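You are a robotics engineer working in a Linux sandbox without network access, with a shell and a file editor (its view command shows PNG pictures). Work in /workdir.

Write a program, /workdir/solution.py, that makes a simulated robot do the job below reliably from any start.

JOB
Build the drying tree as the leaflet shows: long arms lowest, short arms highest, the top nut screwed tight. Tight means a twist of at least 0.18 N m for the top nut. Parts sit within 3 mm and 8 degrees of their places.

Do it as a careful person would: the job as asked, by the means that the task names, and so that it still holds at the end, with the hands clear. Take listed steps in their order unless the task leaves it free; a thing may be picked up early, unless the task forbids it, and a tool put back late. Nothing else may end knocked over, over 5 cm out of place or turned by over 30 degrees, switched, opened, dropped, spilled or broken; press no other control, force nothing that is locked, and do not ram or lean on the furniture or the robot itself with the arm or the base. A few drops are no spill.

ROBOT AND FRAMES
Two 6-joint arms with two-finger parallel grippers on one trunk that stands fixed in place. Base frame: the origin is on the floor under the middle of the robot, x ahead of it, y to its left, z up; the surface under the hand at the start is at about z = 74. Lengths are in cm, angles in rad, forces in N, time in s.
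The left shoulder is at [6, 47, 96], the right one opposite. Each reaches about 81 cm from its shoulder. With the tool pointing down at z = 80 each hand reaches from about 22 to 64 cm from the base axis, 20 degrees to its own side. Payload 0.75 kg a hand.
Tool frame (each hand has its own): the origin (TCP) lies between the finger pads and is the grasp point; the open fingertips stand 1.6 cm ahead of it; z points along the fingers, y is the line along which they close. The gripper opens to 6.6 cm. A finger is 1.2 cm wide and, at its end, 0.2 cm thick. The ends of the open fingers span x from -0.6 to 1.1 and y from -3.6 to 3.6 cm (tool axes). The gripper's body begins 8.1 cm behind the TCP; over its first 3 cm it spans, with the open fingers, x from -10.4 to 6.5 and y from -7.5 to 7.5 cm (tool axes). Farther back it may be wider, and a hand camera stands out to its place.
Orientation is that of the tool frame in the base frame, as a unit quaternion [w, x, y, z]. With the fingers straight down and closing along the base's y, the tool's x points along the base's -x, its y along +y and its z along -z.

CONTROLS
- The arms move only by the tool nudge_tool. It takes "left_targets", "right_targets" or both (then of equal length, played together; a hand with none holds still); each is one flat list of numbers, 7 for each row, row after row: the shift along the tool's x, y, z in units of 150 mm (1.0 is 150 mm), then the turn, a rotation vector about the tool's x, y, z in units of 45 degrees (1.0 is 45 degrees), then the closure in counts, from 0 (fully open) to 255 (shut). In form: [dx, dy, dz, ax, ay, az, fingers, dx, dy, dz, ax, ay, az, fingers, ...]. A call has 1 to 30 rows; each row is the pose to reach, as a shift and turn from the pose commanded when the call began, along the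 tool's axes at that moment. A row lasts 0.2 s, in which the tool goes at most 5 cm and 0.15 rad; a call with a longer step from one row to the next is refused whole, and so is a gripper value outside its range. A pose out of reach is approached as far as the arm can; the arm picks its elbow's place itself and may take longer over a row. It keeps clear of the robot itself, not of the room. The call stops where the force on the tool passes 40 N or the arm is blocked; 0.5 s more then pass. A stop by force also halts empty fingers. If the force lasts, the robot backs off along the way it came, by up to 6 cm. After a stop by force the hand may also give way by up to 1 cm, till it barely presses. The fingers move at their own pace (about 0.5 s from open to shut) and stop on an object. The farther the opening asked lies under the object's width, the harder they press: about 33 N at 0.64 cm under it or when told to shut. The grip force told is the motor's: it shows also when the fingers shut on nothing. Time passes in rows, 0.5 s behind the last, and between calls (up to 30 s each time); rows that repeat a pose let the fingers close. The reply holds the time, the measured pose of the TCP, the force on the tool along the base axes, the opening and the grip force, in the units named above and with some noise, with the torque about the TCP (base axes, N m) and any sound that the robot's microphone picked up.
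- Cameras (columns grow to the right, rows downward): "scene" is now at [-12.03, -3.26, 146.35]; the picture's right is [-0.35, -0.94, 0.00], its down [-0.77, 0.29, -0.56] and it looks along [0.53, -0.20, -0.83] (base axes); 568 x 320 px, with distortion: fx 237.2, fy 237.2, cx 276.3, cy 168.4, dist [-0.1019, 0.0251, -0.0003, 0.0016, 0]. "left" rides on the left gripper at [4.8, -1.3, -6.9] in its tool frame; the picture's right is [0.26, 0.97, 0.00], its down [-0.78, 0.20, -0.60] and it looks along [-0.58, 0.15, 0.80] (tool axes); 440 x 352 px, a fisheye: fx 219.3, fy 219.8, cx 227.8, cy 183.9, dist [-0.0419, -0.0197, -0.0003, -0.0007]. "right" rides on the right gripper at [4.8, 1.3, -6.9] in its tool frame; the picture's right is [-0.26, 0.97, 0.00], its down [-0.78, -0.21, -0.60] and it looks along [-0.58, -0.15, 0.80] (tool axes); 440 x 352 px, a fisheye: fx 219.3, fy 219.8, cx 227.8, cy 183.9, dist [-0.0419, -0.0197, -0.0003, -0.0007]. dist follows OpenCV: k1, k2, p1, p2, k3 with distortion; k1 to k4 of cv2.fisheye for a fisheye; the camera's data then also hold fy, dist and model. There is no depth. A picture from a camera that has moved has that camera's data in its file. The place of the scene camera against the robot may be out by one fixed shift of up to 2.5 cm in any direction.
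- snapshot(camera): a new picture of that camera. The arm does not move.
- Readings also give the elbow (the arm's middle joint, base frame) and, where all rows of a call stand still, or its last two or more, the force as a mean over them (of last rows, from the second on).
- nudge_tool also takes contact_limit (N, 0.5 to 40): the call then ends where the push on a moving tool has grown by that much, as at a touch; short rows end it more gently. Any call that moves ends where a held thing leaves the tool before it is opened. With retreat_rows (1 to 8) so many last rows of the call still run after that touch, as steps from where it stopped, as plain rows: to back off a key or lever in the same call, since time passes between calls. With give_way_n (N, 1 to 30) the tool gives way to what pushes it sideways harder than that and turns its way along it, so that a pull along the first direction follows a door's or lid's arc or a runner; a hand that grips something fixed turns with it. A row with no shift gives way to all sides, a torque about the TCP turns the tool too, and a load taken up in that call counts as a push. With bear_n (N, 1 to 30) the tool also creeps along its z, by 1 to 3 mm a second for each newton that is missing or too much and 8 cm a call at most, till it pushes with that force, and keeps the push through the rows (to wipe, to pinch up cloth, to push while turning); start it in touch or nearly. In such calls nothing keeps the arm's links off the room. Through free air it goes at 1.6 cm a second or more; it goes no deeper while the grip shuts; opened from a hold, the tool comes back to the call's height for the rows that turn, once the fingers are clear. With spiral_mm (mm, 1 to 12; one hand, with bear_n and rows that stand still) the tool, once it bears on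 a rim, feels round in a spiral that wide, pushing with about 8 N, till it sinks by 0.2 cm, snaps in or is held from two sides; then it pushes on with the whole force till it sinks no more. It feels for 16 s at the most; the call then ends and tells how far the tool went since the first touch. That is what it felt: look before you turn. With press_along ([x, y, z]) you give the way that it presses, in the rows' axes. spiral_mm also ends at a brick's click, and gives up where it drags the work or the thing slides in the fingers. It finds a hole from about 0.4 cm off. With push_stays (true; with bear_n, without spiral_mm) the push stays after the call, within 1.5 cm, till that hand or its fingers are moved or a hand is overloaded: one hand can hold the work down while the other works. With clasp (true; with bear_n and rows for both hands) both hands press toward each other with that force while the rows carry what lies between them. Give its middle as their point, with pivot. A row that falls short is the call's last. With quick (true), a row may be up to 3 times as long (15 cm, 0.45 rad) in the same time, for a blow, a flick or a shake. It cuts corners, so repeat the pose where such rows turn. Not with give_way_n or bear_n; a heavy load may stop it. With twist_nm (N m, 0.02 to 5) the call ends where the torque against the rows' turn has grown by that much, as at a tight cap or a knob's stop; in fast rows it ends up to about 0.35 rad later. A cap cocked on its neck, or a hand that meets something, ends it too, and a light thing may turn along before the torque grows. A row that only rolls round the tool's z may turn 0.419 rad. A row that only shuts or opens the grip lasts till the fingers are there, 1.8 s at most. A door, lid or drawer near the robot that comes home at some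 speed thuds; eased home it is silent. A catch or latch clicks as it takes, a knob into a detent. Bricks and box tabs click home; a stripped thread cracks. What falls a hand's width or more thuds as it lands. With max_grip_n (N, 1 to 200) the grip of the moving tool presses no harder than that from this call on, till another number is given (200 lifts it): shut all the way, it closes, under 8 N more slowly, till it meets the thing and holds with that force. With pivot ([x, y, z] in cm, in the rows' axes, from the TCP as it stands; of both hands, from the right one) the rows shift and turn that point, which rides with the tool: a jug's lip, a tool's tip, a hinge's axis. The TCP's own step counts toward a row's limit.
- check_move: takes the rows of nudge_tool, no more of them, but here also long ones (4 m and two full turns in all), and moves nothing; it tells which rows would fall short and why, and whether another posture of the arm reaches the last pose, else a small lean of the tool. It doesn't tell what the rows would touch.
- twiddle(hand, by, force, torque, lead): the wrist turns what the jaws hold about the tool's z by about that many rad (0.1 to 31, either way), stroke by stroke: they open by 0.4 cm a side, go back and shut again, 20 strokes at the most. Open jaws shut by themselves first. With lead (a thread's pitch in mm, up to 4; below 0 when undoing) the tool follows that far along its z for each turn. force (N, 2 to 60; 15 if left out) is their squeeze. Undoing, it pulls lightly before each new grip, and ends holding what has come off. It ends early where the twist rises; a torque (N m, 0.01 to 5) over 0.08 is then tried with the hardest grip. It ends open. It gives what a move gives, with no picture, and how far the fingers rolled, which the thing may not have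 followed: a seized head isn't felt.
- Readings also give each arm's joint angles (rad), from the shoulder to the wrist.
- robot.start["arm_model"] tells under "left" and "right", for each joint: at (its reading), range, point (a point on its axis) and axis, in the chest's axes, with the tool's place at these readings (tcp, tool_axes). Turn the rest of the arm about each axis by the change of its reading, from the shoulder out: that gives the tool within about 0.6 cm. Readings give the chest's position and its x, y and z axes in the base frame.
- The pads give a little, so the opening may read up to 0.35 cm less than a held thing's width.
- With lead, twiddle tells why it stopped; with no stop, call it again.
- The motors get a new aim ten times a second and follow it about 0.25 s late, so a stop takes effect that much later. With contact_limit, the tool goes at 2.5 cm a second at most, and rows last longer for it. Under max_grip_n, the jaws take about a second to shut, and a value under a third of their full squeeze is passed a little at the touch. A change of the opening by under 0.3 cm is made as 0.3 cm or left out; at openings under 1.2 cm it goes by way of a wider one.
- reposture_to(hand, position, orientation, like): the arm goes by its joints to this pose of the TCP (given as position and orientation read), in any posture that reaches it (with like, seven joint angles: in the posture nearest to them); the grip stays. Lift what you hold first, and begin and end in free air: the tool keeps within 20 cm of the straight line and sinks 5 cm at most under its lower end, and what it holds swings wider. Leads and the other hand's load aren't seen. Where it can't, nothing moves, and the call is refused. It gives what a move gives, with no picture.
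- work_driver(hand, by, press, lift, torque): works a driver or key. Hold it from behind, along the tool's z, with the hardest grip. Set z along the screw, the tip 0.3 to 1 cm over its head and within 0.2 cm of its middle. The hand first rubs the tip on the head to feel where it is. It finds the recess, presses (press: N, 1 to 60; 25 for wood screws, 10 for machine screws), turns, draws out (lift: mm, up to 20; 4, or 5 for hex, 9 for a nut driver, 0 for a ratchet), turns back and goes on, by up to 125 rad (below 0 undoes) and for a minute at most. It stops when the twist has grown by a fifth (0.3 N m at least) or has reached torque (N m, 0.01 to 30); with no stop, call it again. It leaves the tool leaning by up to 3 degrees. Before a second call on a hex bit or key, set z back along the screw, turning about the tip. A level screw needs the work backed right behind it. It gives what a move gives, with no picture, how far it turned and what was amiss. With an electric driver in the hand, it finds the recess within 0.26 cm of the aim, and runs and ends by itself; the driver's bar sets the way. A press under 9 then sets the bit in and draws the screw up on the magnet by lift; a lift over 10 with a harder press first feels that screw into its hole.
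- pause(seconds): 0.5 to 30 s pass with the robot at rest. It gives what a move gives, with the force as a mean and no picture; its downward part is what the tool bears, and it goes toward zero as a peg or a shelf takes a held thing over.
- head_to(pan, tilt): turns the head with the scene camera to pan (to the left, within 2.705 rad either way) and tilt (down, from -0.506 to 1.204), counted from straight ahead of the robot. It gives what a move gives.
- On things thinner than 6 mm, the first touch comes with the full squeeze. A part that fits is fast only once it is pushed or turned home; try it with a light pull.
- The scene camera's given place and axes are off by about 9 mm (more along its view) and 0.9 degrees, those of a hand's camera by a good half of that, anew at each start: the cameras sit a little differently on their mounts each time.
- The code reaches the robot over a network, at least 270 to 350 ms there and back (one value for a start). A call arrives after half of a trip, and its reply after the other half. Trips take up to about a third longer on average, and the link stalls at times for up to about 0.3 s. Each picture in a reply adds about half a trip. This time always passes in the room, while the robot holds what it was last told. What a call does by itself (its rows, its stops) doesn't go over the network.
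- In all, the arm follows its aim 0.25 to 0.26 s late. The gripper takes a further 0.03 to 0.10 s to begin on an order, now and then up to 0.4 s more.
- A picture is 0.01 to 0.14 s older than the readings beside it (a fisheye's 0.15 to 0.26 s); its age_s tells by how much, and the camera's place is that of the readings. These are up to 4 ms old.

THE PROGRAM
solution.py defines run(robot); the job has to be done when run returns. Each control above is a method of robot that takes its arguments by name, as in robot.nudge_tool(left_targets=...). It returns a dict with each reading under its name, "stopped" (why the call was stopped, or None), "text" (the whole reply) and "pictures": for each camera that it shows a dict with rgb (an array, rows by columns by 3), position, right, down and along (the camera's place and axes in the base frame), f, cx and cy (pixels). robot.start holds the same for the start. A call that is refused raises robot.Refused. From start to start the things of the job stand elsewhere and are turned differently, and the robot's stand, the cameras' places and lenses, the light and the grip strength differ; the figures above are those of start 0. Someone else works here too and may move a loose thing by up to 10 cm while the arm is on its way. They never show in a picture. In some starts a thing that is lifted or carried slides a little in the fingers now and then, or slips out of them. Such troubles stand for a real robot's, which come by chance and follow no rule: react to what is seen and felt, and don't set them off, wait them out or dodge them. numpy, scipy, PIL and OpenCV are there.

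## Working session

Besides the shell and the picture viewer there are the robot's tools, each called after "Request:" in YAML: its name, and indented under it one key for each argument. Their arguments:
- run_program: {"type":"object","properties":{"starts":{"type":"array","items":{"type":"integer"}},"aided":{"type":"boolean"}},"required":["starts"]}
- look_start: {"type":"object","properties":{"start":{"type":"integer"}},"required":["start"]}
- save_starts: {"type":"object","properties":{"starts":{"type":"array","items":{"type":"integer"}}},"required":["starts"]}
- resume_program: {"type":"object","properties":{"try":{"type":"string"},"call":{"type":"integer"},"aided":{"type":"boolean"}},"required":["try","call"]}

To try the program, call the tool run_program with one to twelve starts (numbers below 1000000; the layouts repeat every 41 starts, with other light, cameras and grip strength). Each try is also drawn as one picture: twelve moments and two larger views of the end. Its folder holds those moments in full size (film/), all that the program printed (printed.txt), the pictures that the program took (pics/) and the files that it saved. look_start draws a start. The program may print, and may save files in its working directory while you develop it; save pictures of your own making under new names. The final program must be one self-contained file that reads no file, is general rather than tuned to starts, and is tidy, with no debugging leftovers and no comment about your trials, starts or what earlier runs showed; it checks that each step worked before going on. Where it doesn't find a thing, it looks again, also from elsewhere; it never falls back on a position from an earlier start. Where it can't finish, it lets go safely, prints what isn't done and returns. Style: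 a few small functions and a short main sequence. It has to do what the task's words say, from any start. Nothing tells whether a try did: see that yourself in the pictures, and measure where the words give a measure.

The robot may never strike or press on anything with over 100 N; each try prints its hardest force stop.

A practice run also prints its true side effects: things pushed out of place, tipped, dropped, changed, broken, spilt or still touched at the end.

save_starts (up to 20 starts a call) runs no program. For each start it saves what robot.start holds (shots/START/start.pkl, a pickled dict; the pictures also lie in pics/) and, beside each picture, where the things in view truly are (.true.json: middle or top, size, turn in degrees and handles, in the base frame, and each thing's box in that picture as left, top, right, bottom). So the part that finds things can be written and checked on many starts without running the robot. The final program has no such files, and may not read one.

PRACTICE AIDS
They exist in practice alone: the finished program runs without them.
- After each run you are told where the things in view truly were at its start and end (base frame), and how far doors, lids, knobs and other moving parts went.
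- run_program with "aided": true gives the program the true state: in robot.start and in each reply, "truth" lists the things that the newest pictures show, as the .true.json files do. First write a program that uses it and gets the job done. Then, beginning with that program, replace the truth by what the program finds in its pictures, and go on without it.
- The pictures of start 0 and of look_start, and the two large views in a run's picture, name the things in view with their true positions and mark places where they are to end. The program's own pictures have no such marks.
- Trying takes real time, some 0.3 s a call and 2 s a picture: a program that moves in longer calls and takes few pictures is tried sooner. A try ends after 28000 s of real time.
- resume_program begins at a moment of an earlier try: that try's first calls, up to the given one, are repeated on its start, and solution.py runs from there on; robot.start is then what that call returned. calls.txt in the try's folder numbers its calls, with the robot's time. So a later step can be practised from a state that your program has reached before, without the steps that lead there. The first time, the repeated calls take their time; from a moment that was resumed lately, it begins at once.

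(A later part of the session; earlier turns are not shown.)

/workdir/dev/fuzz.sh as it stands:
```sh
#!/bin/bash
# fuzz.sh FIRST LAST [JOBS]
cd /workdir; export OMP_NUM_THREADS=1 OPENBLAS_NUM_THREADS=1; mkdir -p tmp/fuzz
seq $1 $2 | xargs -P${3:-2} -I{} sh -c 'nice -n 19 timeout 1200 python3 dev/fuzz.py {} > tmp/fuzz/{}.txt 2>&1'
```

```bash
cd /workdir && cat src/p4_hand.py src/p8a_grips.py; cat dev/fuzz.py
```

```text
# ------------------------------------------------------------------ moving a hand

OPEN = 6.6
PAD = np.array([0.4, 0, 1.0])  # the middle between the pads, in the tool's frame
FRICTION = np.array([5.5, 8, 8, 3, 2, 6]) * 1e-3  # how far each joint's aim leads it before it slides
STIFFNESS = np.array([43, 265, 227, 10.4, 37.1, 10.4])  # N m per rad
TOUCH = 13.0  # N; more upward force than the joints' friction feigns


def beads(xs, ys, zs, radius):
    return [(x, y, z, radius) for x in xs for y in ys for z in zs]


FINGER = np.array(beads((0.2, 0.62), [0.22], [1.35], 0.32) + beads((0.0, 0.85), [0.4], [0.6], 0.45)
                  + beads((-0.3, 1.1), [0.65], [-0.4], 0.6) + beads((-0.6, 0.45, 1.5), [1.05], [-1.6], 0.8)
                  + beads((-0.9, 0.5, 1.9), [1.5], [-3.1], 1.1) + beads((-1.6, 0.35, 2.3), [1.7], (-5, -7), 1.45))
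BODY = np.array(beads((-5, -7.5, -10), (-1.2, 1.2), (-11, -13), 2.3) + beads((-0.7, 1.7), np.linspace(-6.2, 6.2, 7), [-9.3], 2.0)
                + beads([-1], (-1, 1), (-12.5, -16), 3.8) + [(4.7, 1.3, -8.5, 2.5), (3.5, 0, -11.5, 2.5)])


def gripper_balls(width):
    """The right gripper in its tool's frame, as balls (x, y, z, radius)."""
    finger = FINGER + [0, width / 2, 0, 0]
    return np.r_[finger, finger * [1, -1, 1, 1], BODY]


class Hand:
    """One arm with its gripper and camera. Joint angles are true ones: the readings plus an offset."""

    def __init__(self, robot, side):
        self.robot, self.side, self.shoulder = robot, side, (MIRROR[side] @ SHOULDER)[:3, 3]
        self.offset, self.lead = np.zeros(6), np.zeros(6)
        self.closure, self.held, self.hold, self.grip, self.fellow = 0, None, None, None, None
        self.note(robot.start)
        self.stated_mount = inverse(tool_at(side, self.read)) @ camera_pose(robot.start["pictures"][side])
        self.mount, self.white, self.vivid = self.stated_mount, None, None
        self.blank = View(robot.start["pictures"][side], self)  # shows what the open fingers hide

    def note(self, reply):
        w, *v = unit(np.array(reply[self.side + "_orientation"], float))
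        turn = unit(np.array(v)) * 2 * np.arctan2(length(v), w)
        self.read = joints_for(self.side, pose(reply[self.side + "_position"], turn))
        self.width = reply[self.side + "_grip_width"]
        self.force = np.array(reply.get(self.side + "_mean force", reply[self.side + "_force"]))
        self.reply = reply

    @property
    def q(self):
        return self.read + self.offset

    @property
    def tool(self):
        return tool_at(self.side, self.q)

    def room(self, q):
        """How far the joints are from their nearest limit in a posture; below zero it is out of reach."""
        ahead = q[1] + q[2] / 2 - 0.15  # the wrist has to stay ahead of the shoulder's upright axis
        return min((q - self.offset - JOINT_LOW).min(), (JOINT_HIGH - q + self.offset).min(), ahead)

    def reachable(self, q):
        """The nearest to a posture that the joints can get to by the short way round."""
        read = self.read + (q - self.q + np.pi) % (2 * np.pi) - np.pi
        return read.clip(np.minimum(JOINT_LOW, self.read), np.maximum(JOINT_HIGH, self.read)) + self.offset

    def toward(self, T):
        """The posture for a tool pose, or the one that stretches toward it."""
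        return joints_for(self.side, T, min(JOINT_LOW[2], self.read[2]) + self.offset[2])

    def balls(self, q=None, width=None):
        """The arm as balls: its gripper, then seven from the wrist on and five from the elbow on."""
        elbow, wrist, tool = links(self.side, self.q if q is None else q)
        gripper = gripper_balls(width or self.width) @ MIRROR[self.side]
        limbs = np.r_[np.linspace(wrist[:3, 3], elbow[:3, 3], 7, endpoint=False),
                      np.linspace(elbow[:3, 3], self.shoulder, 5)]
        return np.r_[np.c_[carry(tool, gripper[:, :3]), gripper[:, 3]], np.c_[limbs, np.full(12, 4.5)]]

    def play(self, aims, pressing=False, **options):
        """Sends joint aims, one a row. Unless it presses, a joint that has slid is taken to be led by its friction."""
        back, before = inverse(tool_at(self.side, self.read + self.lead)), self.q
        units = np.repeat([15, np.pi / 4], 3)
        rows = [np.r_[screw(back @ tool_at(self.side, aim - self.offset)) / units, self.closure] for aim in aims]
        try:
            reply = self.robot.nudge_tool(**{self.side + "_targets": np.ravel(rows).tolist()}, **options)
        except self.robot.Refused as refusal:
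            raise Trouble(f"a move of the {self.side} hand was refused: {refusal}") from None
        self.note(reply)
        self.lead = np.zeros(6) if reply["stopped"] else aims[-1] - self.q
        if not (pressing or reply["stopped"]):
            moved = self.q - before
            self.lead = np.where(abs(moved) > 0.008, FRICTION * np.sign(moved), self.lead.clip(-FRICTION, FRICTION))
        self.fellow.note(reply)
        if self.held:
            self.held.T = self.tool @ self.hold
        for hand in (self, self.fellow):
            if hand.held and abs(hand.width - hand.grip.width) > 0.45:
                part, hand.held = hand.held, None
                raise Dropped(part, f"has slipped from the {hand.side} hand")
        return not reply["stopped"]

    def follow(self, path, speed=3.5):
        """Runs along a list of postures at so many cm a row, starting and ending gently."""
        path = np.array([self.q + self.lead, *path])
        fine = np.vstack([np.linspace(a, b, 20, endpoint=False) for a, b in zip(path, path[1:])] + [path[-1:]])
        tools = [tool_at(self.side, q) for q in fine]
        steps = np.array([gap(A, B) for A, B in zip(tools, tools[1:])])
        rows = np.r_[0, np.cumsum(np.maximum.reduce([length(steps[:, :3]) / speed, length(steps[:, 3:]) / 0.12,
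                                                      abs(np.diff(fine, axis=0)).max(1) / 0.14]) + 1e-9)]
        calls = int(rows[-1] // 20) + 1
        share = rows[-1] / calls
        ease = np.minimum(np.minimum(*np.array([[1], [-1]]) * np.arange(int(share) + 3) + [[1], [int(share) + 3]]), 3)
        for call in range(calls):
            at = share * (call + np.cumsum(ease) / ease.sum()) if share > 1 else [share / 2, share]
            aims = np.array([np.interp(at, rows, joint) for joint in fine.T]).T
            moved = aims[-1] - aims[max(len(aims) - 4, 0)]
            push = FRICTION * np.tanh(moved / 0.004)
            if not self.play([*(aims + push), aims[-1] + push]):
                raise Trouble(f"the {self.side} hand was stopped: {self.reply['stopped']}")

    def shift(self, path, push=0.0, **options):
        """A small move along some postures, with the joints' friction taken up first so that they start together."""
        change = path[-1] - self.q
        lead = np.where(abs(change) > 5e-4, FRICTION * np.sign(change), self.lead.clip(-FRICTION, FRICTION) / 2)
        return self.play([q + lead + push for q in (*path, path[-1])], **options)

    def glide(self, goal, held=np.eye(4), speed=0.5, **options):
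        """Takes a pose that rides with the tool straight to the goal, at so many cm a row, as far as the arm reaches."""
        start = self.tool @ held
        way = gap(start, goal)
        rows = int(np.clip(max(length(way[:3]) / speed, length(way[3:]) / 0.05), 2, 28))
        poses = [nudged(start, start[:3, 3], way * (k + 1) / rows) for k in range(rows)]
        return self.shift([self.reachable(self.toward(T @ inverse(held))) for T in poses], **options)

    def correction(self, goal, held, leading=1, about=UP):
        """The change of the wrist and one more joint that gives a riding pose the goal's place and its turn about an axis."""
        change, joints, wanted = np.zeros(6), [leading, 3, 4, 5], block_diag(np.eye(3), about)
        for _ in range(2):
            miss = gap(tool_at(self.side, self.q + change) @ held, goal)
            change[joints] += np.linalg.solve(wanted @ jacobian(self.side, self.q + change, held)[:, joints], wanted @ miss)
        return change

    def settle(self, goal, held):
        """Takes up what is left between a riding pose and its goal, till it touches down; tells whether it is about there."""
        along = self.tool[:3, 2]
        leading = np.argmax(abs(along @ jacobian(self.side, self.q)[:3, :3]) * [1, 1.5, 1])
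        for leave in np.linspace(0.13, 0.34, 8):
            miss = gap(self.tool @ held, goal)
            if abs(miss[2]) < leave and length(miss[:2]) < leave + 0.07 or self.force[2] > TOUCH:
                break
            self.shift(np.linspace(self.q, self.q + self.correction(goal, held, leading, along), 4)[1:])
        return length(gap(self.tool @ held, goal)[:3]) < 0.6

    def dip(self, goal, held, depth, lead=0.013, wiggle=0.0):
        """Sets the wrist for a riding pose to pass through the goal, and takes it to some depth by the shoulder alone.

        The other joints are left to their friction, which would bend the way if they moved.
        """
        change = self.correction(goal, held)
        turn = self.correction(goal @ spin(2, wiggle), held) - change
        drop = change[1] + depth / -jacobian(self.side, self.q, held)[2, 1]
        wrist, shoulder = self.q + change * [0, 0, 0, 1, 1, 1], np.eye(6)[1]
        shares = [(0, 0), (0.4, 0), (0.7, 0), (1, 0)] + ([(1, 1), (1, -1), (1, 0)] if wiggle else []) + [(1, 0)]
        self.play([wrist + shoulder * (drop * part + lead * np.sign(drop)) + turn * way for part, way in shares], pressing=True)

    def effort(self, force, held):
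        """How far the joints' aims must lead them for a riding point to push with a force."""
        return jacobian(self.side, self.q, held)[:3].T @ force / 100 / STIFFNESS

    def relax(self):
        self.play(np.linspace(self.q + self.lead, self.q, 5)[1:], pressing=True)

    def roll(self, change, **options):
        """Turns the downward tool about the line between its pads, by the wrist alone; tells whether nothing stopped it."""
        start, step = self.q + self.lead, np.eye(6)[5] * MIRROR[self.side][1, 1] * change
        pads, aims = tool_at(self.side, start) @ pose(PAD), np.linspace(start, start + step, int(abs(change) / 0.14) + 2)
        for q in aims:
            q[3:5] += np.linalg.solve(jacobian(self.side, q, pose(PAD))[:2, 3:5], gap(tool_at(self.side, q) @ pose(PAD), pads)[:2])
        return self.play([*aims[1:], aims[-1]], pressing=True, **options)

    @property
    def rolled(self):
        return self.q[5] * MIRROR[self.side][1, 1]

    @property
    def twist(self):
        """The torque with which the tool turns about its z, with the wrist's friction."""
        return -self.tool[:3, 2] @ self.reply[self.side + "_torque"]

    def jaws(self, width, **options):
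        self.closure = float(np.clip(255 * (1 - width / OPEN), 0, 255))
        self.play([self.q + self.lead] * 5, pressing=True, **options)


# ------------------------------------------------------------------ ways to hold a part

SPARE = 1.6  # how much wider than a part the jaws open to take it

# For each round part: height of the pads, width there, directions, and whether it is fitted by this seat.
SEATS = {"foot": [(2.2, 2.6, 16, True)], "dish": [(1.3, 3.6, 16, True)], "hub": [(1.15, 5.9, 8, True)],
         "post": [(9.5, 1.2, 4, True), (2.0, 2.6, 24, False), (6.0, 2.6, 24, False)],
         "top post": [(8.95, 1.2, 4, True), (2.0, 2.6, 24, False), (6.0, 2.6, 24, False)],
         "nut": [(2.55, 3.3, 16, False), (0.9, 2.3, 16, False)]}


class Grip:
    """A part's pose in the tool's frame, its width there, and whether it can be fitted, or stood upright, when held so."""

    def __init__(self, hold, width, fits):
        balls = gripper_balls(width + SPARE)
        self.hold, self.width, self.fits = hold, width, fits
        self.stands = (carry(inverse(hold), balls[:, :3])[:, 2] - balls[:, 3]).min() > 0.1


def seats(kind):
    """Where the pads may lie: a frame along whose y they close, the width, the tool's tilts, and if it is for fitting."""
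    slight, every = np.arange(-4, 5) * 0.2, np.arange(-15, 17) * np.pi / 16
    if "arm" in kind:
        long = SHAPES[kind].high[0, 0]
        yield pose((0.5, 0, 0.85)), 1.2, slight, True
        for along, roll, flip in itertools.product((3, 5.5, long - 6.5, long - 3.2), range(4), (0, np.pi)):
            yield pose((along, 0, 0.6)) @ spin(0, roll * np.pi / 2) @ pose((0, 0, 0.25), (0, 0, flip)), 1.2, slight, False
    for height, width, count, fits in SEATS.get(kind, ()):
        for frame in (pose((0, 0, height), (0, 0, 2 * np.pi * k / count)) for k in range(count)):
            for tilt in every:  # a post's body is taken with the very tips, which keeps them off the table
                yield frame @ pose((0.3 * np.sign(tilt) * ("post" in kind and not fits), 0, 0)), width, [tilt], fits
            if kind == "hub":  # by its near end, for a longer reach
                yield frame @ pose((-0.9, 0, 0.1)), width, [-0.6, -0.66, -0.72, -0.8, -0.95], False
            if kind == "nut" and width > 3:  # to be screwed on, it must be held from straight above
                yield frame, width, [0], True


@cache
def grips(kind):
    found = []
    for frame, width, tilts, fits in seats(kind):
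        gripper = gripper_balls(width)
        gripper = np.r_[gripper, gripper * [1, -1, 1, 1]][np.tile(gripper[:, 2] < 0, 2)]
        for tilt in tilts:
            hold = inverse(frame @ DOWN @ spin(1, tilt) @ pose(-PAD))
            if (Bulk([Part(kind, hold)]).distance(gripper[:, :3]) - gripper[:, 3]).min() > -0.15:
                found.append(Grip(hold, width, fits and abs(tilt) < 0.81))
    return found


def backed(T, far):
    """A tool pose drawn back along its fingers."""
    return T @ pose((0, 0, -far))


def strain(space, poses, margins, room=0.0):
    """How awkward it is to be at some tool poses in turn: leaning, near a joint's limit or near things."""
    total = 0.0
    for T, margin in zip(poses, margins):
        q = joints_for(space.hand.side, T)
        if space.hand.room(q) < room or (spare := space.clearance(q) - margin) < 0:
            return np.inf
        total += 2 * max(0.25 - space.hand.room(q), 0) + 0.15 * max(1 - spare, 0)
    return total + 2 * (1 + poses[0][2, 2])


def pickings(scene, part):
    """The ways to pick a part up, easiest first: (strain, hand, grip)."""
    ways, lying = [], part.surfaced
    for hand in scene.hands:
        space = Space(scene, hand, [part], NOTHING)
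        for grip in grips(part.kind):
            T = lying @ inverse(grip.hold)
            if T[2, 2] < -0.5:
                poses = T, backed(T, 4.5), raised(T, 3)
                ways.append((strain(space.fitted(grip.width + SPARE), poses, (0.03, 0.7, 0.3)), hand, grip))
    return sorted((way for way in ways if way[0] < np.inf), key=lambda way: way[0])


def placing(space, grip, hold, goals, mouth, slack):
    """The strain of fitting a part that is held so, and the index of the goal at which it is least."""
    tools, margins = [goal @ inverse(hold) for goal in goals], np.array([0.05, 0.3, 0.8]) - slack
    return min((strain(space.fitted(grip.width + 1), (T, backed(T, 3), raised(T, mouth + 1.5)), margins, 0.08 - slack / 7), k)
               for k, T in enumerate(tools))


def room_between(hand, hold, width, taken):
    """How far a hand's gripper is from the other's, when that takes the same part with a grip."""
    own = gripper_balls(width + 1) @ MIRROR[hand.side]
    its = gripper_balls(min(taken.width + SPARE, OPEN)) @ MIRROR[hand.side] * [1, -1, 1, 1]
    return (cdist(carry(inverse(hold), own[:, :3]), carry(inverse(taken.hold), its[:, :3])) - own[:, 3:] - its[:, 3]).min()


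def meetings(scene, giver, wanted):
    """Handovers to some grips of the other hand, over the table's middle: (strain, the giver's posture, grip). Low ones are easier."""
    taker, part, chance = giver.fellow, giver.held, scene.chance
    giving, leaving, taking = Space(scene, giver, other=NOTHING), Space(scene, giver), Space(scene, taker, [part])
    for _ in range(20000):
        place, grip = chance.uniform((30, -32, 82), (58, 32, 124)), wanted[chance.integers(len(wanted))]
        T = looking(place, chance.uniform(-np.pi, np.pi), *chance.normal(0, 0.55, 2)) @ pose(-carry(grip.hold, part.shape.middle))
        G = T @ grip.hold @ inverse(giver.hold)
        if taker.room(its := joints_for(taker.side, T)) > 0.12 and giver.room(q := joints_for(giver.side, G)) > 0.12 and giving.clearance(q) > 3:
            taking.other, leaving.other = giver.balls(q), taker.balls(its, grip.width)
            total = strain(taking.fitted(grip.width + SPARE), (T, backed(T, 4.5)), (0.6, 1.0))
            if total < np.inf and leaving.fitted(giver.width + SPARE).clearance(joints_for(giver.side, backed(G, 4))) > 1:
                yield total + 0.04 * place[2] - 0.03 * min(giving.clearance(q), 8), q, grip
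"""fuzz.py SEED: a dry run with noise, drops and moved things"""
import sys; SEED=int(sys.argv[1]); sys.argv=sys.argv[:1]
exec(open('/workdir/dev/dry.py').read())
RUNS={int(r[9:])%41:r for r in sorted(os.listdir('/workdir/runs')) if r[:3] in('038','040','046','048','049')}
RUN=RUNS[SEED%41]; rng=np.random.default_rng(SEED); sc=scene_of(RUN); sc.chance=np.random.default_rng(SEED+1); print('=====',RUN)
other=scene_of(RUNS[rng.integers(41)])
if SEED%2:
    for h,o in zip(sc.hands,other.hands): h.offset=o.offset
RUN=f'fuzz{SEED}'
for p in sc.parts: p.T=nudged(p.T,p.middle,rng.normal(0,(.1,.1,.08,0,0,.01)))
W=dict(someone=rng.integers(1,9) if rng.random()<.7 else rng.integers(1,35),drop=None,hidden=[],tree=np.zeros(6),takes=0)
def somewhere(part,base,far,how):
    sp=Space(sc,sc.hands[0],[part],NOTHING); sp.bulk=Bulk([p for p in sc.parts if p is not part])
    for k in range(3000):
        d=rng.normal(0,1,2); d*=(far*rng.uniform(.2,1)+k*.004)/length(d); new=Part(part.kind,how()); new.T=pose((*(base+d-new.middle[:2]),0))@new.T
        if sp.gaps(layer(0,new.skin),table=False).min()>.3 and new.skin[:,0].min()>22 and abs(new.skin[:,1]).max()<66 and min(length(new.middle[:2]-h.shoulder[:2]) for h in sc.hands)<max(62,min(length(base-h.shoulder[:2]) for h in sc.hands)): return new.T
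    return part.T
def find_near(s,p,views,lw):
    if len(views)>1 or p in s.tree: return
    if p in s.loose:
        W['takes']+=1
        if W['takes']==W['someone'] and not('arm' in p.kind and p.T[2,2]>.9):
            W['hidden'].append((p,somewhere(p,p.middle[:2],10,lambda:spin(2,rng.normal(0,.3))@p.T))); raise Lost(p,'was moved by someone')
    p.T=nudged(p.T,p.middle,rng.normal(0,(.12,.12,.1,.005,.005,.02)))
def check_hold(s,h,views):
    if len(views)==1 and getattr(h,'noisy',None) is not h.hold:
        h.hold=h.noisy=nudged(h.grip.hold,PAD,rng.normal(0,(.12,0,.1,0,.025,0))*(3 if rng.random()<.06 else 1)); h.held.T=h.tool@h.hold
def measure_stem(s,h,base,place,views):
    new=rng.normal(0,(.12,.12,.08,.008,.008,.015))
    for p in s.tree[::-1]: p.T=nudged(p.T,s.tree[0].T[:3,3],new-W['tree'])
    W['tree']=new
def _taken(o,s,h,p,g):
    if p.kind!='foot' and rng.random()<.05: W['drop']=[h,p,rng.integers(1,4),p.middle[:2]]
traced('take_from_table',None,_taken)
_nudge=Fake.nudge_tool
def nudge(s,**k):
    side=next(h for h in('left','right') if h+'_targets' in k); h=sc.hands[side=='right']
    if W['drop'] and W['drop'][0] is h:
        W['drop'][2]-=1
        if W['drop'][2]==0:
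            _,p,_,at=W['drop']; W['drop']=None; s.floor[side]=0; R=rests(p.kind)[:1] if p.kind in('hub','dish') else rests(p.kind); R=R[rng.integers(len(R))]
            W['hidden'].append((p,somewhere(p,at,10 if p.kind.endswith(('post','nut')) else 3,lambda:spin(2,rng.uniform(-3.2,3.2))@R)))
    T=tool_at(side,h.read+h.lead); Q=np.array([h.read]+[joints_for(side,T@unscrew(r[:6]*np.repeat([15,np.pi/4],3))) for r in np.reshape(k[side+'_targets'],(-1,7))])
    if abs(np.diff(Q,axis=0)).max()>.35 or (Q>[3.05,1.235,3.1,3.05,2.2,3.05]).any() or (Q<[-3.05,-1.8,.25,-3.05,.1,-3.05]).any(): print('   ?? joints',Q[0],Q[-1],abs(np.diff(Q,axis=0)).max(),[f.name for f in traceback.extract_stack()[-6:-1]])
    r=_nudge(s,**k); q=joints_for(side,s.T[side])
    if abs(q-h.read).max()>.01:
        s.T[side]=tool_at(side,q+rng.normal(0,.002,6)); s.r[side+'_position']=s.T[side][:3,3]; s.r[side+'_orientation']=np.roll(Rot.from_matrix(s.T[side][:3,:3]).as_quat(),1)
    return dict(s.r)
Fake.nudge_tool=nudge
def look_again(s,place=None):
    if place is not None and len(spots:=WHOLE_TABLE[length(WHOLE_TABLE[:,:2]-place[:2])<15]): look_round(s,spots,5)
    else: look_round(s,WHOLE_TABLE,3)
    for p,T in W['hidden']:
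        if p in s.parts: s.parts.remove(p)
        s.parts.append(Part(p.kind,T)); _say(s,f'  found {_name(s.parts[-1])}')
    W['hidden']=[]; return []
find_parts=lambda *a,**k:None
_stroke2=stroke; N=[0]
def stroke(h): _stroke2(h); N[0]+=1; return N[0]<4
def tighten(h): return True
def reach_nut(o,s,h,nut,m): nut.T=nut.T@pose((0,0,-.3))
traced('reach_round',None,reach_nut)
try:
    for h in sc.hands: park(sc,h)
    while not sc.tight: build(sc)
    withdraw(sc); _say(sc,'DONE')
except Exception as e: traceback.print_exc(limit=-4,file=sys.stdout); pickle.dump(state_of(sc),open(f'/workdir/tmp/fuzz/{SEED}.pkl','wb')); _say(sc,f'FAILED at {len(sc.tree)+1}: {type(e).__name__} {e}')
```

```bash
cd /workdir && grep -n "short\|Drop\|someone\|found" tmp/fuzz/3.txt | head -60 | cut -c1-200; cat dev/dry.py; cat dev/trace.py
```

```text
5:[5|17s|13c] TROUBLE Lost: the hub was moved by someone  <build place_foot clear_away lift take_from_table take examine find_near>
6:[35|99s|15c]   found hub@45,-21,75
76:[851|1908s|89c] 17 short arm
77:[851|1908s|90c]   take short arm@27,-37,77 right tilt 12 w1.2 fit at [0.5 0.  0.8]
79:[885|1984s|91c] 18 short arm
80:[885|1984s|92c]   take short arm@27,-41,77 right tilt 23 w1.2 fit at [0.5 0.  0.8]
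82:[921|2067s|93c] 19 short arm
83:[925|2081s|94c]   take short arm@31,36,77 left tilt 1 w1.2 - at [8.8 0.  0.8]
84:[942|2109s|98c] TROUBLE Dropped: the short arm has slipped from the left hand  <build add_part fetch hand_over travel follow follow play>
85:[957|2148s|98c]   found short arm@38,37,75(up 0.0)
86:[957|2148s|98c] 19 short arm
87:[957|2148s|99c]   take short arm@31,39,77 left tilt 46 w1.2 fit at [0.5 0.  0.8]
89:[990|2225s|100c] 20 short arm
90:[990|2225s|100c] TROUBLE NoWay: no hand can get at the short arm  <build add_part fetch lift>
91:[1012|2284s|103c] 20 short arm
92:[1012|2284s|103c] TROUBLE NoWay: no hand can get at the short arm  <build add_part fetch lift>
93:[1032|2344s|105c] 20 short arm
94:[1032|2344s|106c] TROUBLE NoWay: no hand can get at the short arm  <build add_part fetch lift>
95:[1050|2388s|108c] 20 short arm
96:[1050|2388s|108c] TROUBLE NoWay: no hand can get at the short arm  <build add_part fetch lift>
97:[1070|2445s|111c] 20 short arm
98:[1070|2445s|111c] TROUBLE NoWay: no hand can get at the short arm  <build add_part fetch lift>
99:[1088|2501s|113c] 20 short arm
100:[1088|2501s|114c] TROUBLE NoWay: no hand can get at the short arm  <build add_part fetch lift>
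101:[1108|2559s|116c] 20 short arm
102:[1108|2559s|116c] TROUBLE NoWay: no hand can get at the short arm  <build add_part fetch lift>
103:[1127|2614s|119c] 20 short arm
104:[1127|2614s|119c] TROUBLE NoWay: no hand can get at the short arm  <build add_part fetch lift>
105:[1145|2666s|121c] 20 short arm
106:[1145|2666s|122c] TROUBLE NoWay: no hand can get at the short arm  <build add_part fetch lift>
107:[1162|2714s|124c] 20 short arm
117:NoWay: no hand can get at the short arm
118:[1162|2714s|124c] FAILED at 20: NoWay no hand can get at the short arm
exec(open('/workdir/dev/lib.py').read())
import traceback
from scipy.spatial.transform import Rotation as Rot
exec(open('/workdir/dev/trace.py').read())
class Fake:
    class Refused(Exception): pass
    def __init__(s,run):
        s.start=Stub(run).start; s.r=dict(s.start); s.n=0; s.clock=0; s.T={}; s.floor={'left':0,'right':0}; s.states={}
        for h in ('left','right'):
            w,*v=unit(np.array(s.start[h+'_orientation'],float)); s.T[h]=pose(s.start[h+'_position'],unit(np.array(v))*2*np.arctan2(length(v),w))
    def nudge_tool(s,**k):
        s.n+=1
        for h in ('left','right'):
            if h+'_targets' in k:
                R=np.reshape(k[h+'_targets'],(-1,7)); assert len(R)<=30,len(R); s.clock+=len(R)*.2+1; P=[np.eye(4)]+[unscrew(r[:6]*np.repeat([15,np.pi/4],3)) for r in R]
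                for a,b in zip(P,P[1:]):
                    g=gap(a,b)
                    if length(g[:3])>5 or length(g[3:])>(.419 if length(g[:3])<.01 else .15): raise s.Refused(str(g))
                hand=s.scene.hands[h=='right']; q=joints_for(h,tool_at(h,hand.read+hand.lead)@P[-1]); d=q-hand.read; q=hand.read+d-d.clip(-FRICTION,FRICTION)
                s.T[h]=tool_at(h,q); s.r[h+'_position']=s.T[h][:3,3]; s.r[h+'_orientation']=np.roll(Rot.from_matrix(s.T[h][:3,:3]).as_quat(),1); s.r[h+'_grip_width']=max(s.floor[h],6.6*(1-R[-1,6]/255))
        s.r['stopped']=None; return dict(s.r)
    def snapshot(s,camera):
        s.n+=1; s.clock+=.6; h=s.scene.hands[camera=='right']; T=tool_at(camera,h.read)@h.stated_mount
        return {'pictures':{camera:{**s.start['pictures'][camera],'position':T[:3,3],'right':T[:3,0],'down':T[:3,1],'along':T[:3,2]}}}
find_near=lambda *a:None; check_hold=lambda *a:True; fit=lambda *a:None; support=lambda *a:(100,100,50); mark=lambda *a:None
look_again=measure_stem=lambda *a:None
def height_left(scene,part,*a): return 0,1
_stroke=stroke
def stroke(hand): _stroke(hand); return False
def tighten(hand): return True
def slide(hand,goal): hand.glide(goal,hand.hold)
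def thread(hand,mouth): hand.glide(mouth,hand.hold); hand.robot.clock+=15; return True
traced('take',lambda s,h,p,g,l:s.robot.floor.__setitem__(h.side,g.width-.1))
_follow=Hand.follow
def follow(h,path,**k):
    sp=Space(h.robot.scene,h); q0=h.q; c=[sp.clearance(q) for q in np.linspace(q0,path[-1],25)]
    if min(c[1:])<min(0.0,c[0]-.1): print('   !! clearance',np.round(c[0],2),np.round(min(c),2),np.round(c[-1],2),traceback.extract_stack()[-3].name)
    _follow(h,path,**k)
Hand.follow=follow
_route=Space.route
def why(sp,q):
    balls=sp.hand.balls(q,sp.width); load=layer(0.1,carry(tool_at(sp.hand.side,q),sp.load)); B=np.r_[balls[:-3],load]; g=sp.gaps(B); k=g.argmin()
    outer,own=np.r_[balls[:-14],load],np.r_[balls[-9:],BASES]; it=(cdist(outer[:,:3],own[:,:3])-own[:,3]-outer[:,3:]).min()
    return f'q {q} tool {tool_at(sp.hand.side,q)[:3,3]} gap {g[k]:.2f} ball {k}/{len(balls)} {B[k]} bulk {(sp.bulk.distance(B[:,:3])-B[:,3]).min():.2f} other {(cdist(B[:,:3],sp.other[:,:3])-sp.other[:,3]-B[:,3:]).min():.2f} self {it:.2f}'
def route(sp,goal,margin):
    try: return _route(sp,goal,margin)
    except NoWay:
        for q in (sp.hand.q,goal): print('      ',why(sp,q),'out',len(sp.way_out(q,margin,True)))
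        pickle.dump((state_of(sp.scene),sp.hand.side,goal,margin),open(f'/workdir/tmp/fail_{RUN}.pkl','wb'))
        if STOP: sys.exit()
        raise
Space.route=route
import os; STOP=os.environ.get('STOP')
def scene_of(run):
    P,H,V,things=pickle.load(open(f'/workdir/tmp/det_{run}.pkl','rb')); sc=Scene(Fake(run.rstrip('d'))); sc.robot.scene=sc; sc.parts=[Part(*p) for p in P]; sc.things=things
    for h,d in zip(sc.hands,H): h.offset,h.mount,h.white,h.vivid=d
    return sc
def dry(run):
    global RUN; run,*span=run.split(':'); RUN=run; sc=scene_of(run); print('=====',run)
    if span:
        foot=[p for p in sc.parts if p.kind=='foot'][0]
        for q in completed([Part('foot',choose_site(sc,foot))])[:int(span[0])-1]:
            p=min((p for p in sc.loose if p.kind==q.kind),key=lambda p:(p.fallen,p.middle[0])); p.T=q.T; sc.tree.append(p)
        for h in sc.hands: q=joints_for(h.side,MIRROR[h.side]@looking((32,-60,100),-0.4)@MIRROR[h.side]); _follow(h,[q])
    try:
        while not sc.tight and not (span and len(sc.tree)>=int(span[-1])): build(sc)
        withdraw(sc); _say(sc,'DONE')
    except Exception: traceback.print_exc(limit=-4,file=sys.stdout); _say(sc,'FAILED')
    return sc
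if __name__=='__main__':
    for run in sys.argv[1:]: dry(run)


# ---- dev only: step trace
OUT = sys.stdout
def _tilt(T): return round(float(np.degrees(np.arccos(np.clip(-T[2, 2], -1, 1)))))
def _name(p): return f'{p.kind}@{p.middle[0]:.0f},{p.middle[1]:.0f},{p.middle[2]:.0f}' + ('' if p.T[2, 2] > .95 else f'(up {p.T[2, 2]:.1f})')
def _say(scene, text):
    r = scene.robot; print(f'[{r.n}|{getattr(r, "clock", 0):.0f}s|{time.process_time():.0f}c] {text}', flush=True, file=OUT)
def traced(name, before=None, after=None):
    fn = globals()[name]
    def wrapper(*a, **k):
        if before: before(*a, **k)
        out = fn(*a, **k)
        if after: after(out, *a, **k)
        return out
    globals()[name] = wrapper
traced('take', lambda s, h, p, g, l: _say(s, f'  take {_name(p)} {h.side} tilt {_tilt(p.T @ inverse(g.hold))} w{g.width} {"fit" if g.fits else "-"} at {carry(inverse(g.hold), PAD).round(1)}'))
traced('set_down', lambda s, h: setattr(s, 'putting', h.held), lambda o, s, h: _say(s, f'  put {_name(s.putting)}'))
traced('hand_over', None, lambda o, s, h, w: _say(s, f'  handover {o}'))
traced('choose_site', None, lambda o, s, f: _say(s, f'  site {screw(o)[[0, 1, 5]]} from {screw(f.T)[[0, 1, 5]]}'))
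traced('drag', None, lambda o, s, f, g: _say(s, f'  dragged to {screw(f.T)[[0, 1, 5]]} goal {screw(g)[[0, 1, 5]]}'))
traced('recover', lambda s, t: _say(s, f'TROUBLE {type(t).__name__}: {t}  <{" ".join(f.name for f in traceback.extract_tb(t.__traceback__) if f.name != "wrapper")}>'))
traced('line_up', None, lambda o, s, h, b, pl, m: _say(s, f'  lined up {h.side} tilt {_tilt(h.tool)} room {h.room(h.q):.2f}'))
traced('add_part', lambda s, k: (mark(s), _say(s, f'{len(s.tree) + 1} {k}')))
traced('screw_down', lambda s: (mark(s), _say(s, '22 screw')))
traced('place_foot', lambda s: (mark(s), _say(s, '1 foot')))
```

```bash
cd /workdir && (nohup dev/fuzz.sh 6 21 2 >/dev/null 2>&1 &) ; grep -n -B6 -A3 '!!\|??' tmp/fuzz/5.txt | cut -c1-220 | head -60
```

```text
16-[139|332s|16c]   take top post@45,-24,79 right tilt 0 w1.2 fit at [0. 0. 9.]
17-[164|375s|33c]   put top post@52,-36,79
18-[164|375s|34c]   take long arm@32,-24,76 right tilt 12 w1.2 fit at [0.5 0.  0.8]
19-[191|421s|35c]   lined up right tilt 12 room 0.82
20-[197|446s|35c] 6 long arm
21-[199|452s|35c]   take long arm@32,18,77 left tilt 0 w1.2 fit at [0.5 0.  0.8]
22:   !! clearance 0.95 -0.1 -0.1 line_up
23-[227|506s|37c]   lined up left tilt 1 room 0.13
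24-[233|531s|37c] 7 long arm
25-[236|543s|38c]   take long arm@31,-28,77 right tilt 12 w1.2 fit at [0.5 0.  0.8]
--
65-[725|1646s|77c]   lined up right tilt 23 room 0.49
66-[732|1688s|77c] 17 short arm
67-[732|1688s|78c]   take short arm@26,-42,77 right tilt 23 w1.2 fit at [0.5 0.  0.8]
68-[758|1734s|79c]   lined up right tilt 22 room 0.46
69-[764|1759s|79c] 18 short arm
70-[767|1767s|80c]   take short arm@34,33,77 left tilt 23 w1.2 fit at [0.5 0.  0.8]
71:   !! clearance 1.38 -9.0 -9.0 line_up
72:   ?? joints [ 1.13  0.45  0.84 -0.08  1.55 -2.76] [ 1.17  0.81  0.2  -0.1   1.84 -2.76] 0.12619399218137106 ['line_up', 'travel', 'follow', 'follow', 'play']
73-[796|1823s|81c]   lined up left tilt 19 room -0.19
74:   ?? joints [ 1.17  0.8   0.21 -0.1   1.83 -2.76] [ 1.16  0.67  0.49 -0.09  1.68 -2.74] 0.20163137395175637 ['<genexpr>', 'thread', 'glide', 'shift', 'play']
75-[802|1848s|81c] 19 short arm
76-[802|1848s|81c]   take short arm@32,30,77 left tilt 35 w1.2 - at [8.8 0.  0.9]
77-[827|1900s|86c]   take short arm@42,-3,104(up 0.9) right tilt 19 w1.2 fit at [0.5 0.  0.9]
```

```bash
cd /workdir && cat dev/lib.py | head -80; cat dev/job.py; cat src/p2_shapes.py
```

```text
import glob,pickle,sys,time
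sys.path.insert(0,'/workdir/dev')
from mont import load,mont,crop
for _f in sorted(glob.glob('/workdir/src/p[1-9]*.py')): exec(compile(open(_f).read(),_f,'exec'))
np.set_printoptions(suppress=True,linewidth=200,precision=2)
class Stub:
    def __init__(s,run): s.start=pickle.load(open(f'/workdir/runs/{run}/start.pkl','rb'))
def overlay(view,parts,others=(),s=2,box=None,rot=True,mask=True):
    rgb=np.uint8(view.rgb.clip(0,255)); im=np.ascontiguousarray(rgb[...,::-1])
    if mask: im=np.uint8(im*np.where(view.clear[...,None]>.5,1,[1,1,.6])+np.where(view.clear[...,None]>.5,0,[40,0,0]).clip(0,255-im))
    box=box or (0,0,440,352); im=cv2.resize(im[box[1]:box[3],box[0]:box[2]],None,fx=s,fy=s,interpolation=cv2.INTER_CUBIC)
    for p in parts:
        for u,v in (view.project(outline_of(p,view,others)[0])-box[:2]+.5)*s-.5: cv2.circle(im,(int(round(u*4)),int(round(v*4))),2,(0,0,255),-1,cv2.LINE_AA,2)
    return np.ascontiguousarray(im[::-1,::-1]) if rot else im
NAMES={'drying tree foot':'foot','drip dish':'dish','threaded top post':'top post','top nut':'nut'}
def truth_of(L):
    T={}
    for n,k,r in L:
        for t in r.get('truth',[]): T[(t['name'],tuple(t['centre']))]=t
    return list(T.values())
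def survey_views(run):
    L=load(run); R=Stub(run); hands=[Hand(R,s) for s in ('left','right')]
    pics=[(hands[k['camera']=='right'],r['pictures'][k['camera']]) for n,k,r in L if n=='snapshot' and k['camera']!='scene']
    for h in hands:
        vs=[View(p,h) for g,p in pics if g is h]; h.white,h.vivid=palette(vs); h.mount=true_mount(vs)
    return L,hands,[View(p,h) for h,p in pics]
def truth_parts(L,kinds=('foot','dish','hub','post','top post','nut')):
    out=[]
    for t in truth_of(L):
        k=NAMES.get(t['name'],t['name'])
        if k in kinds: out.append(Part(k,pose([*t['centre'][:2],TABLE],(0,0,np.radians(t['yaw'])))))
    return out
def topmap(parts,share=None,s=2):
    im=np.zeros((190*s,391*s,3),np.uint8) if share is None else cv2.resize(np.uint8(np.clip(share,0,1)*255),None,fx=s,fy=s,interpolation=cv2.INTER_NEAREST)
    for p in parts:
        for x,y in ((carry(p.T,p.shape.points[::2])[:,:2]-CORNER)/CELL+.5)*s:
            if 0<=x<190*s and 0<=y<391*s: im[int(x),int(y)]=(255,255,255)
    return np.ascontiguousarray(im[::-1,::-1])
def compare(P,L):
    out=[]
    for t in truth_of(L):
        k=NAMES.get(t['name'],t['name']); c=[p for p in P if p.kind==k]
        if k not in SHAPES: continue
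        if not c: out.append(f'MISSING {k}'); continue
        p=min(c,key=lambda p:length(p.middle-t['centre'])); d=p.middle-t['centre']; tilt=np.degrees(np.arccos(np.clip(p.T[2,2],-1,1)))
        yaw=(np.degrees(np.arctan2(p.T[1,0],p.T[0,0]))-t['yaw']-45*('post' in k)); per=360/max(p.shape.turns,1); yaw=(yaw+per/2)%per-per/2 if p.shape.turns else 0
        if length(d[:2])>1.8 or abs(d[2])>.35 or abs(tilt-t['tilt'])>8 or abs(yaw)>7: out.append(f"BAD {k} {t['centre']} d={d} tilt {tilt:.0f}/{t['tilt']} yaw {yaw:.0f}")
    return out
def session(run):
    """scene factory for a logged run: at(n) -> (scene, view or None)"""
    ns=globals(); L=load(run); S=pickle.load(open(f'/workdir/runs/{run}/states.pkl','rb')); base=max(S)-len(L); R=Stub(run)
    def at(n):
        sc=Scene(R); set_state(sc,S[n]); name,k,r=L[n-base-1]; v=None
        if name=='snapshot': h=sc.hands[k['camera']=='right']; sc.robot=type('R',(),{'snapshot':staticmethod(lambda camera:r)}); v=sc.look(h)
        return sc,v
    return L,S,base,at
exec(open('/workdir/dev/t0.py').read())
_s=open('/workdir/dev/logbot.py').read(); exec(_s[:_s.index('_look = Scene.look')])
def surveyed(run):
    L,hands,views=survey_views(run); S=pickle.load(open(f'/workdir/runs/{run}/states.pkl','rb')); st=S[max(S)]
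    for h,d in zip(hands,st['hands']): h.offset=d['offset']
    for v in views: v.place()
    return L,hands,views,[Part(*p) for p in st['parts']]
def shot(v,parts=(),others=(),held=None,box=(130,90,330,290),s=3,label=''):
    im=overlay(v,parts,others,s=s,box=box,mask=False); H,W=im.shape[:2]
    if held:
        for u,w in (v.inside.project(outline_of(held,v.inside)[0])-box[:2]+.5)*s-.5: cv2.circle(im,(W-1-int(round(u)),H-1-int(round(w))),1,(255,0,0),-1)
    cv2.putText(im,str(label),(4,20),0,.7,(0,255,255),2); return im
def snaps(L,base,a,b): return [n for n in range(max(a,base+1),min(b,base+len(L))+1) if L[n-base-1][0]=='snapshot']


# ---- dev only: the whole job with a trace file
OUT = open('trace.txt', 'w')
COUNT = Counter()
def _d(A, B):
    g = screw(inverse(A) @ B); return f'{g[:3].round(2)} {np.degrees(g[3:]).round(1)}'
def _keep(**k): KEPT.update(k)
KEPT = {}
traced('refit', None, lambda o, *a, **k: _keep(share=o.share, views=len(a[1])))
def _sh(): return f'share {KEPT["share"]:.2f}/{KEPT["views"]}'
traced('find_near', lambda s, p, v, l: _keep(T=p.T), lambda o, s, p, v, l: _say(s, f'      near {p.kind} {_d(KEPT["T"], p.T)} {_sh()}'))
def _after_hold(o, s, h, v):
    g = gap(KEPT['hold'], h.hold); big = length(carry(inverse(KEPT['hold']), PAD) - carry(inverse(h.hold), PAD)) > .35 or length(g[3:]) > .08
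    _say(s, f'      hold {"SLID " * bool(big)}{_sh()} pad {(carry(inverse(h.hold), PAD) - carry(inverse(KEPT["hold"]), PAD)).round(2)} turn {np.degrees(g[3:]).round(1)} w {h.width}')
traced('check_hold', lambda s, h, v: _keep(hold=h.hold), _after_hold)
traced('take', None, lambda o, s, h, p, g, l: _say(s, f'    taken pad off {(carry(inverse(h.hold), PAD) - carry(inverse(g.hold), PAD)).round(2)} turn {np.degrees(gap(g.hold, h.hold)[3:]).round(1)} w {h.width}'))
traced('line_up', lambda s, h, b, pl, m: _keep(base=b.T, stem=''), lambda o, s, h, b, pl, m: _say(s, f'    base moved {_d(KEPT["base"], b.T)} tilt {np.degrees(b.T[:2, 2]).round(1)} {KEPT["stem"]}'))
traced('measure_stem', None, lambda o, *a: _keep(stem=_sh()))
def _at(h): return ','.join(f'{100 * v:.0f}' for v in screw(inverse(KEPT['mouth']) @ h.held.T)[:3])
traced('peck', None, lambda o, h, aim: (COUNT.update(['pecks']), KEPT['dips'].append(_at(h))))
traced('sinks', None, lambda o, h, m, l: KEPT['dips'].append('>' + _at(h)))
traced('thread', lambda h, m: _keep(pecks=COUNT['pecks'], mouth=m, dips=[]), lambda o, h, m: _say(h.robot.scene, f'    thread {o} pecks {COUNT["pecks"] - KEPT["pecks"]} {" ".join(KEPT["dips"])}'))
traced('slide', None, lambda o, h, g, *a: a or _say(h.robot.scene, f'    slid {_d(g, h.tool @ h.hold)} F {h.force}'))
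traced('height_left', None, lambda o, s, p, b, pl, v: _say(s, f'    height left {o[0]:.2f} share {o[1]:.2f} views {len(v)}'))
traced('tighten', None, lambda o, h: _say(h.robot.scene, f'    tighten {o} twist {h.twist:.2f} w {h.width}'))
traced('stroke', lambda h: _keep(r=h.rolled, P=h.tool @ pose(PAD)), lambda o, h: _say(h.robot.scene, f'    stroke {o} {KEPT["r"]:.2f}>{h.rolled:.2f} w {h.width} moved {gap(KEPT["P"], h.tool @ pose(PAD))[:3]} room {h.room(h.q):.2f} {(h.reply["stopped"] or "")[30:80]}'))
traced('find_on_tree', None, lambda o, s, k: _say(s, f'  on tree? {len(s.tree)}'))
traced('recover', lambda s, t: (COUNT.update(['troubles']), mark(s)))
traced('look_again', None, lambda o, s, *a: _say(s, f'  looked again, missing {dict(missing(s.parts))}'))
traced('build', None, lambda o, s: s.robot.save())
traced('find_tree', lambda s, v: _keep(T=s.tree[0].T), lambda o, s, v: _say(s, f'  tree moved {_d(KEPT["T"], s.tree[0].T)} {_sh()}'))
LAST, PATIENCE = 22, 6
class Enough(Exception): pass
_recover = recover
def recover(s, t):
    if COUNT['troubles'] >= PATIENCE: _say(s, f'GIVING UP at {t}'); raise Enough(f'too many troubles, the last: {t}')
    _recover(s, t)
def job(scene):
    try:
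        if not scene.parts: survey(scene); _say(scene, f'surveyed, missing {dict(missing(scene.parts))}')
        while len(scene.tree) < LAST and not scene.tight: build(scene)
    except Enough as t: return print(t)
    except Trouble as t: _say(scene, f'FAILED {t}'); print('FAILED', t)
    finally: print(len(scene.tree), 'parts, tight', scene.tight, dict(COUNT))
    withdraw(scene)
def run(robot): guarded(Scene(LogRobot(robot)), job)


# ------------------------------------------------------------------ the shapes of the parts

def ring(radius, corners=32):
    angles = (np.arange(corners) + 0.5) * 2 * np.pi / corners
    return np.c_[np.cos(angles), np.sin(angles)] * radius / np.cos(np.pi / corners)


def square(long, wide=None, middle=(0, 0)):
    return np.array([[1, 1], [-1, 1], [-1, -1], [1, -1]]) * [long / 2, (wide or long) / 2] + middle


def layer(height, outline):
    return np.c_[outline, np.full(len(outline), height)]


UP = np.array([0.0, 0, 1])
SLABS = np.array([spin(2, k * np.pi / 8)[:3, 0] for k in range(8)] + [UP])


class Shape:
    """Convex solids, each a stack of (height, outline), and the rims of hollows in the first one.

    A solid's bulk is where its slabs cross. Its edges are sampled: place, direction and the two faces.
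    The samples of a long edge weigh less, as they err alike. Each solid's edges may be eased with a radius.
    """

    def __init__(self, colour, solids, hollows=(), turns=4, eased=(0, 0, 0)):
        self.colour, self.turns = colour, turns
        solids = [[layer(*level) for level in solid] for solid in solids]
        spans = [np.vstack(solid) @ SLABS.T for solid in solids]
        self.low, self.high = np.array([s.min(0) for s in spans]), np.array([s.max(0) for s in spans])
        edges = [(*edge, k) for k, solid in enumerate(solids) for edge in self.edges_of(solid)]
        for rim in (layer(*hollow) for hollow in hollows):
            edges += [(a, b, UP, unit(np.cross(UP, b - a)), False, 0) for a, b in zip(rim, np.roll(rim, -1, 0))]
        samples = [(a + (b - a) * (i + 0.5) / n, unit(b - a), 15 / (15 + n), *rest) for a, b, *rest in edges
                   for n in [max(1, round(length(b - a) / 0.25))] for i in range(n)]
        self.points, self.along, self.weight, self.face, self.next_face, self.rounded, self.solid = map(np.array, zip(*samples))
        self.eased = np.array(eased)[self.solid, None]
        self.middle = (self.points.min(0) + self.points.max(0)) / 2
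        self.inner = np.array([np.vstack(solid).mean(0) for solid in solids])
        self.skin = self.points[np.unique(np.round(self.points / 0.9), axis=0, return_index=True)[1]]

    @staticmethod
    def edges_of(layers):
        sides = [unit(np.cross(np.roll(a, -1, 0) - a, b - a)) for a, b in zip(layers, layers[1:])]
        caps = np.tile(UP, (len(layers[0]), 1))
        for corners, below, above in zip(layers, [-caps] + sides, sides + [caps]):
            yield from zip(corners, np.roll(corners, -1, 0), below, above, (below * above).sum(1) > 0.6)
        for a, b, side in zip(layers, layers[1:], sides):
            yield from zip(a, b, np.roll(side, 1, 0), side, itertools.repeat(len(a) > 8))


def column(outline, bottom, top):
    return [(bottom, outline), (top, outline)]


def arm_shape(long):
    """Its origin is where the peg leaves the bar; the bar runs along x."""
    return Shape("wood", [column(square(long, 1.2, (long / 2 - 0.6, 0)), 0, 1.2),
                          [(-1.8, square(0.55))] + column(square(0.9), -1.55, 0),
                          column(square(0.98, 0.94, (long - 1.1, 0)), 1.2, 2.1)], turns=1, eased=(0.09, 0, 0.09))


HOLES = [spin(2, k * np.pi / 2) @ pose((2.06, 0, 2.0)) for k in range(4)]
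SHAPES = {
    "foot": Shape("dark", [column(ring(8, 64), 0, 0.9) + [(1.2, ring(7.7, 64))], column(ring(1.3), 1.2, 3.0), column(square(1.2), 3.0, 5.8)]),
    "dish": Shape("green", [[(0, ring(6.6, 64)), (1.4, ring(7.1, 64))]],
                  [(1.4, ring(6.4, 64)), (1.7, ring(1.8)), (1.7, ring(1.35))], turns=0),
    "post": Shape("pale", [column(ring(1.3), 0, 7.5), column(square(1.2), 7.5, 12.3)], eased=(0, 0.06)),
    "top post": Shape("metal", [column(ring(1.3), 0, 7.5), column(square(1.16), 7.5, 9.55), column(ring(0.4, 16), 9.55, 10.9)]),
    "hub": Shape("green", [column(ring(2.95, 8), 0, 2.0)],
                 [(2.0, square(1.24))] + [(2.0, square(0.93, 0.93, hole[:2, 3])) for hole in HOLES]),
    "nut": Shape("green", [column(ring(1.15), 0, 1.95), column(ring(1.7), 1.95, 3.15) + [(3.7, ring(1.2))]], turns=0),
    "long arm": arm_shape(18.6), "medium arm": arm_shape(15.6), "short arm": arm_shape(12.6),
}
ARMS = ["long arm", "medium arm", "short arm"]
ORDER = ["foot", "dish", "post", "hub", *["long arm"] * 4, "post", "hub", *["medium arm"] * 4,
         "top post", "hub", *["short arm"] * 4, "nut"]


def rests(kind):
    """The ways in which a part may rest on the table."""
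    shape, side = SHAPES[kind], np.pi / 2
    if "arm" in kind:
        turns = [spin(0, side), spin(0, -side), spin(1, 1.85 / shape.high[0, 0]), spin(0, np.pi) @ spin(1, 0.9 / shape.high[0, 0])]
    else:
        turns = [spin(1, lean) for lean in {"foot": [0], "dish": [0], "nut": [0, 1.3, side, np.pi]}.get(kind, [0, side])]
    return [raised(T, TABLE - carry(T, shape.points)[:, 2].min()) for T in turns]


class Part:
    def __init__(self, kind, T):
        self.kind, self.shape, self.T = kind, SHAPES[kind], T

    @property
    def middle(self):
        return carry(self.T, self.shape.middle)

    @property
    def skin(self):
        return carry(self.T, self.shape.skin)

    @property
    def fallen(self):
        """0 for an arm or an upright part, 1 for a part on its side and 2 for one on its head."""
        return ("arm" not in self.kind) * round(1 - self.T[2, 2])

    @property
    def surfaced(self):
        """Its pose, raised where it seems sunk into the table."""
        return raised(self.T, max(TABLE - self.skin[:, 2].min(), 0))


class Bulk:
    """The space that some parts take up."""

    def __init__(self, parts):
        self.axes, self.low, self.high = np.zeros((0, 9, 3)), np.zeros((0, 9)), np.zeros((0, 9))
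        for part in parts:
            axes = SLABS @ part.T[:3, :3].T
            self.axes = np.r_[self.axes, [axes] * len(part.shape.low)]
            self.low = np.r_[self.low, part.shape.low + axes @ part.T[:3, 3]]
            self.high = np.r_[self.high, part.shape.high + axes @ part.T[:3, 3]]

    def across(self, points):
        return (points @ self.axes.reshape(-1, 3).T).reshape(len(points), *self.low.shape)

    def distance(self, points):
        """How far at least each point is from the nearest solid; below zero it is inside."""
        at = self.across(points)
        return np.maximum(self.low - at, at - self.high).max(2).min(1, initial=99)

    def hides(self, points, eye, margin):
        """Which solid, grown by the margin, stands between which point and the eye."""
        at = self.across(points)
        way = self.across(eye[None]) - at + 1e-9
        first, second = (self.low - margin - at) / way, (self.high + margin - at) / way
        return np.minimum(first, second).max(2).clip(0) < np.maximum(first, second).min(2).clip(None, 1)
```

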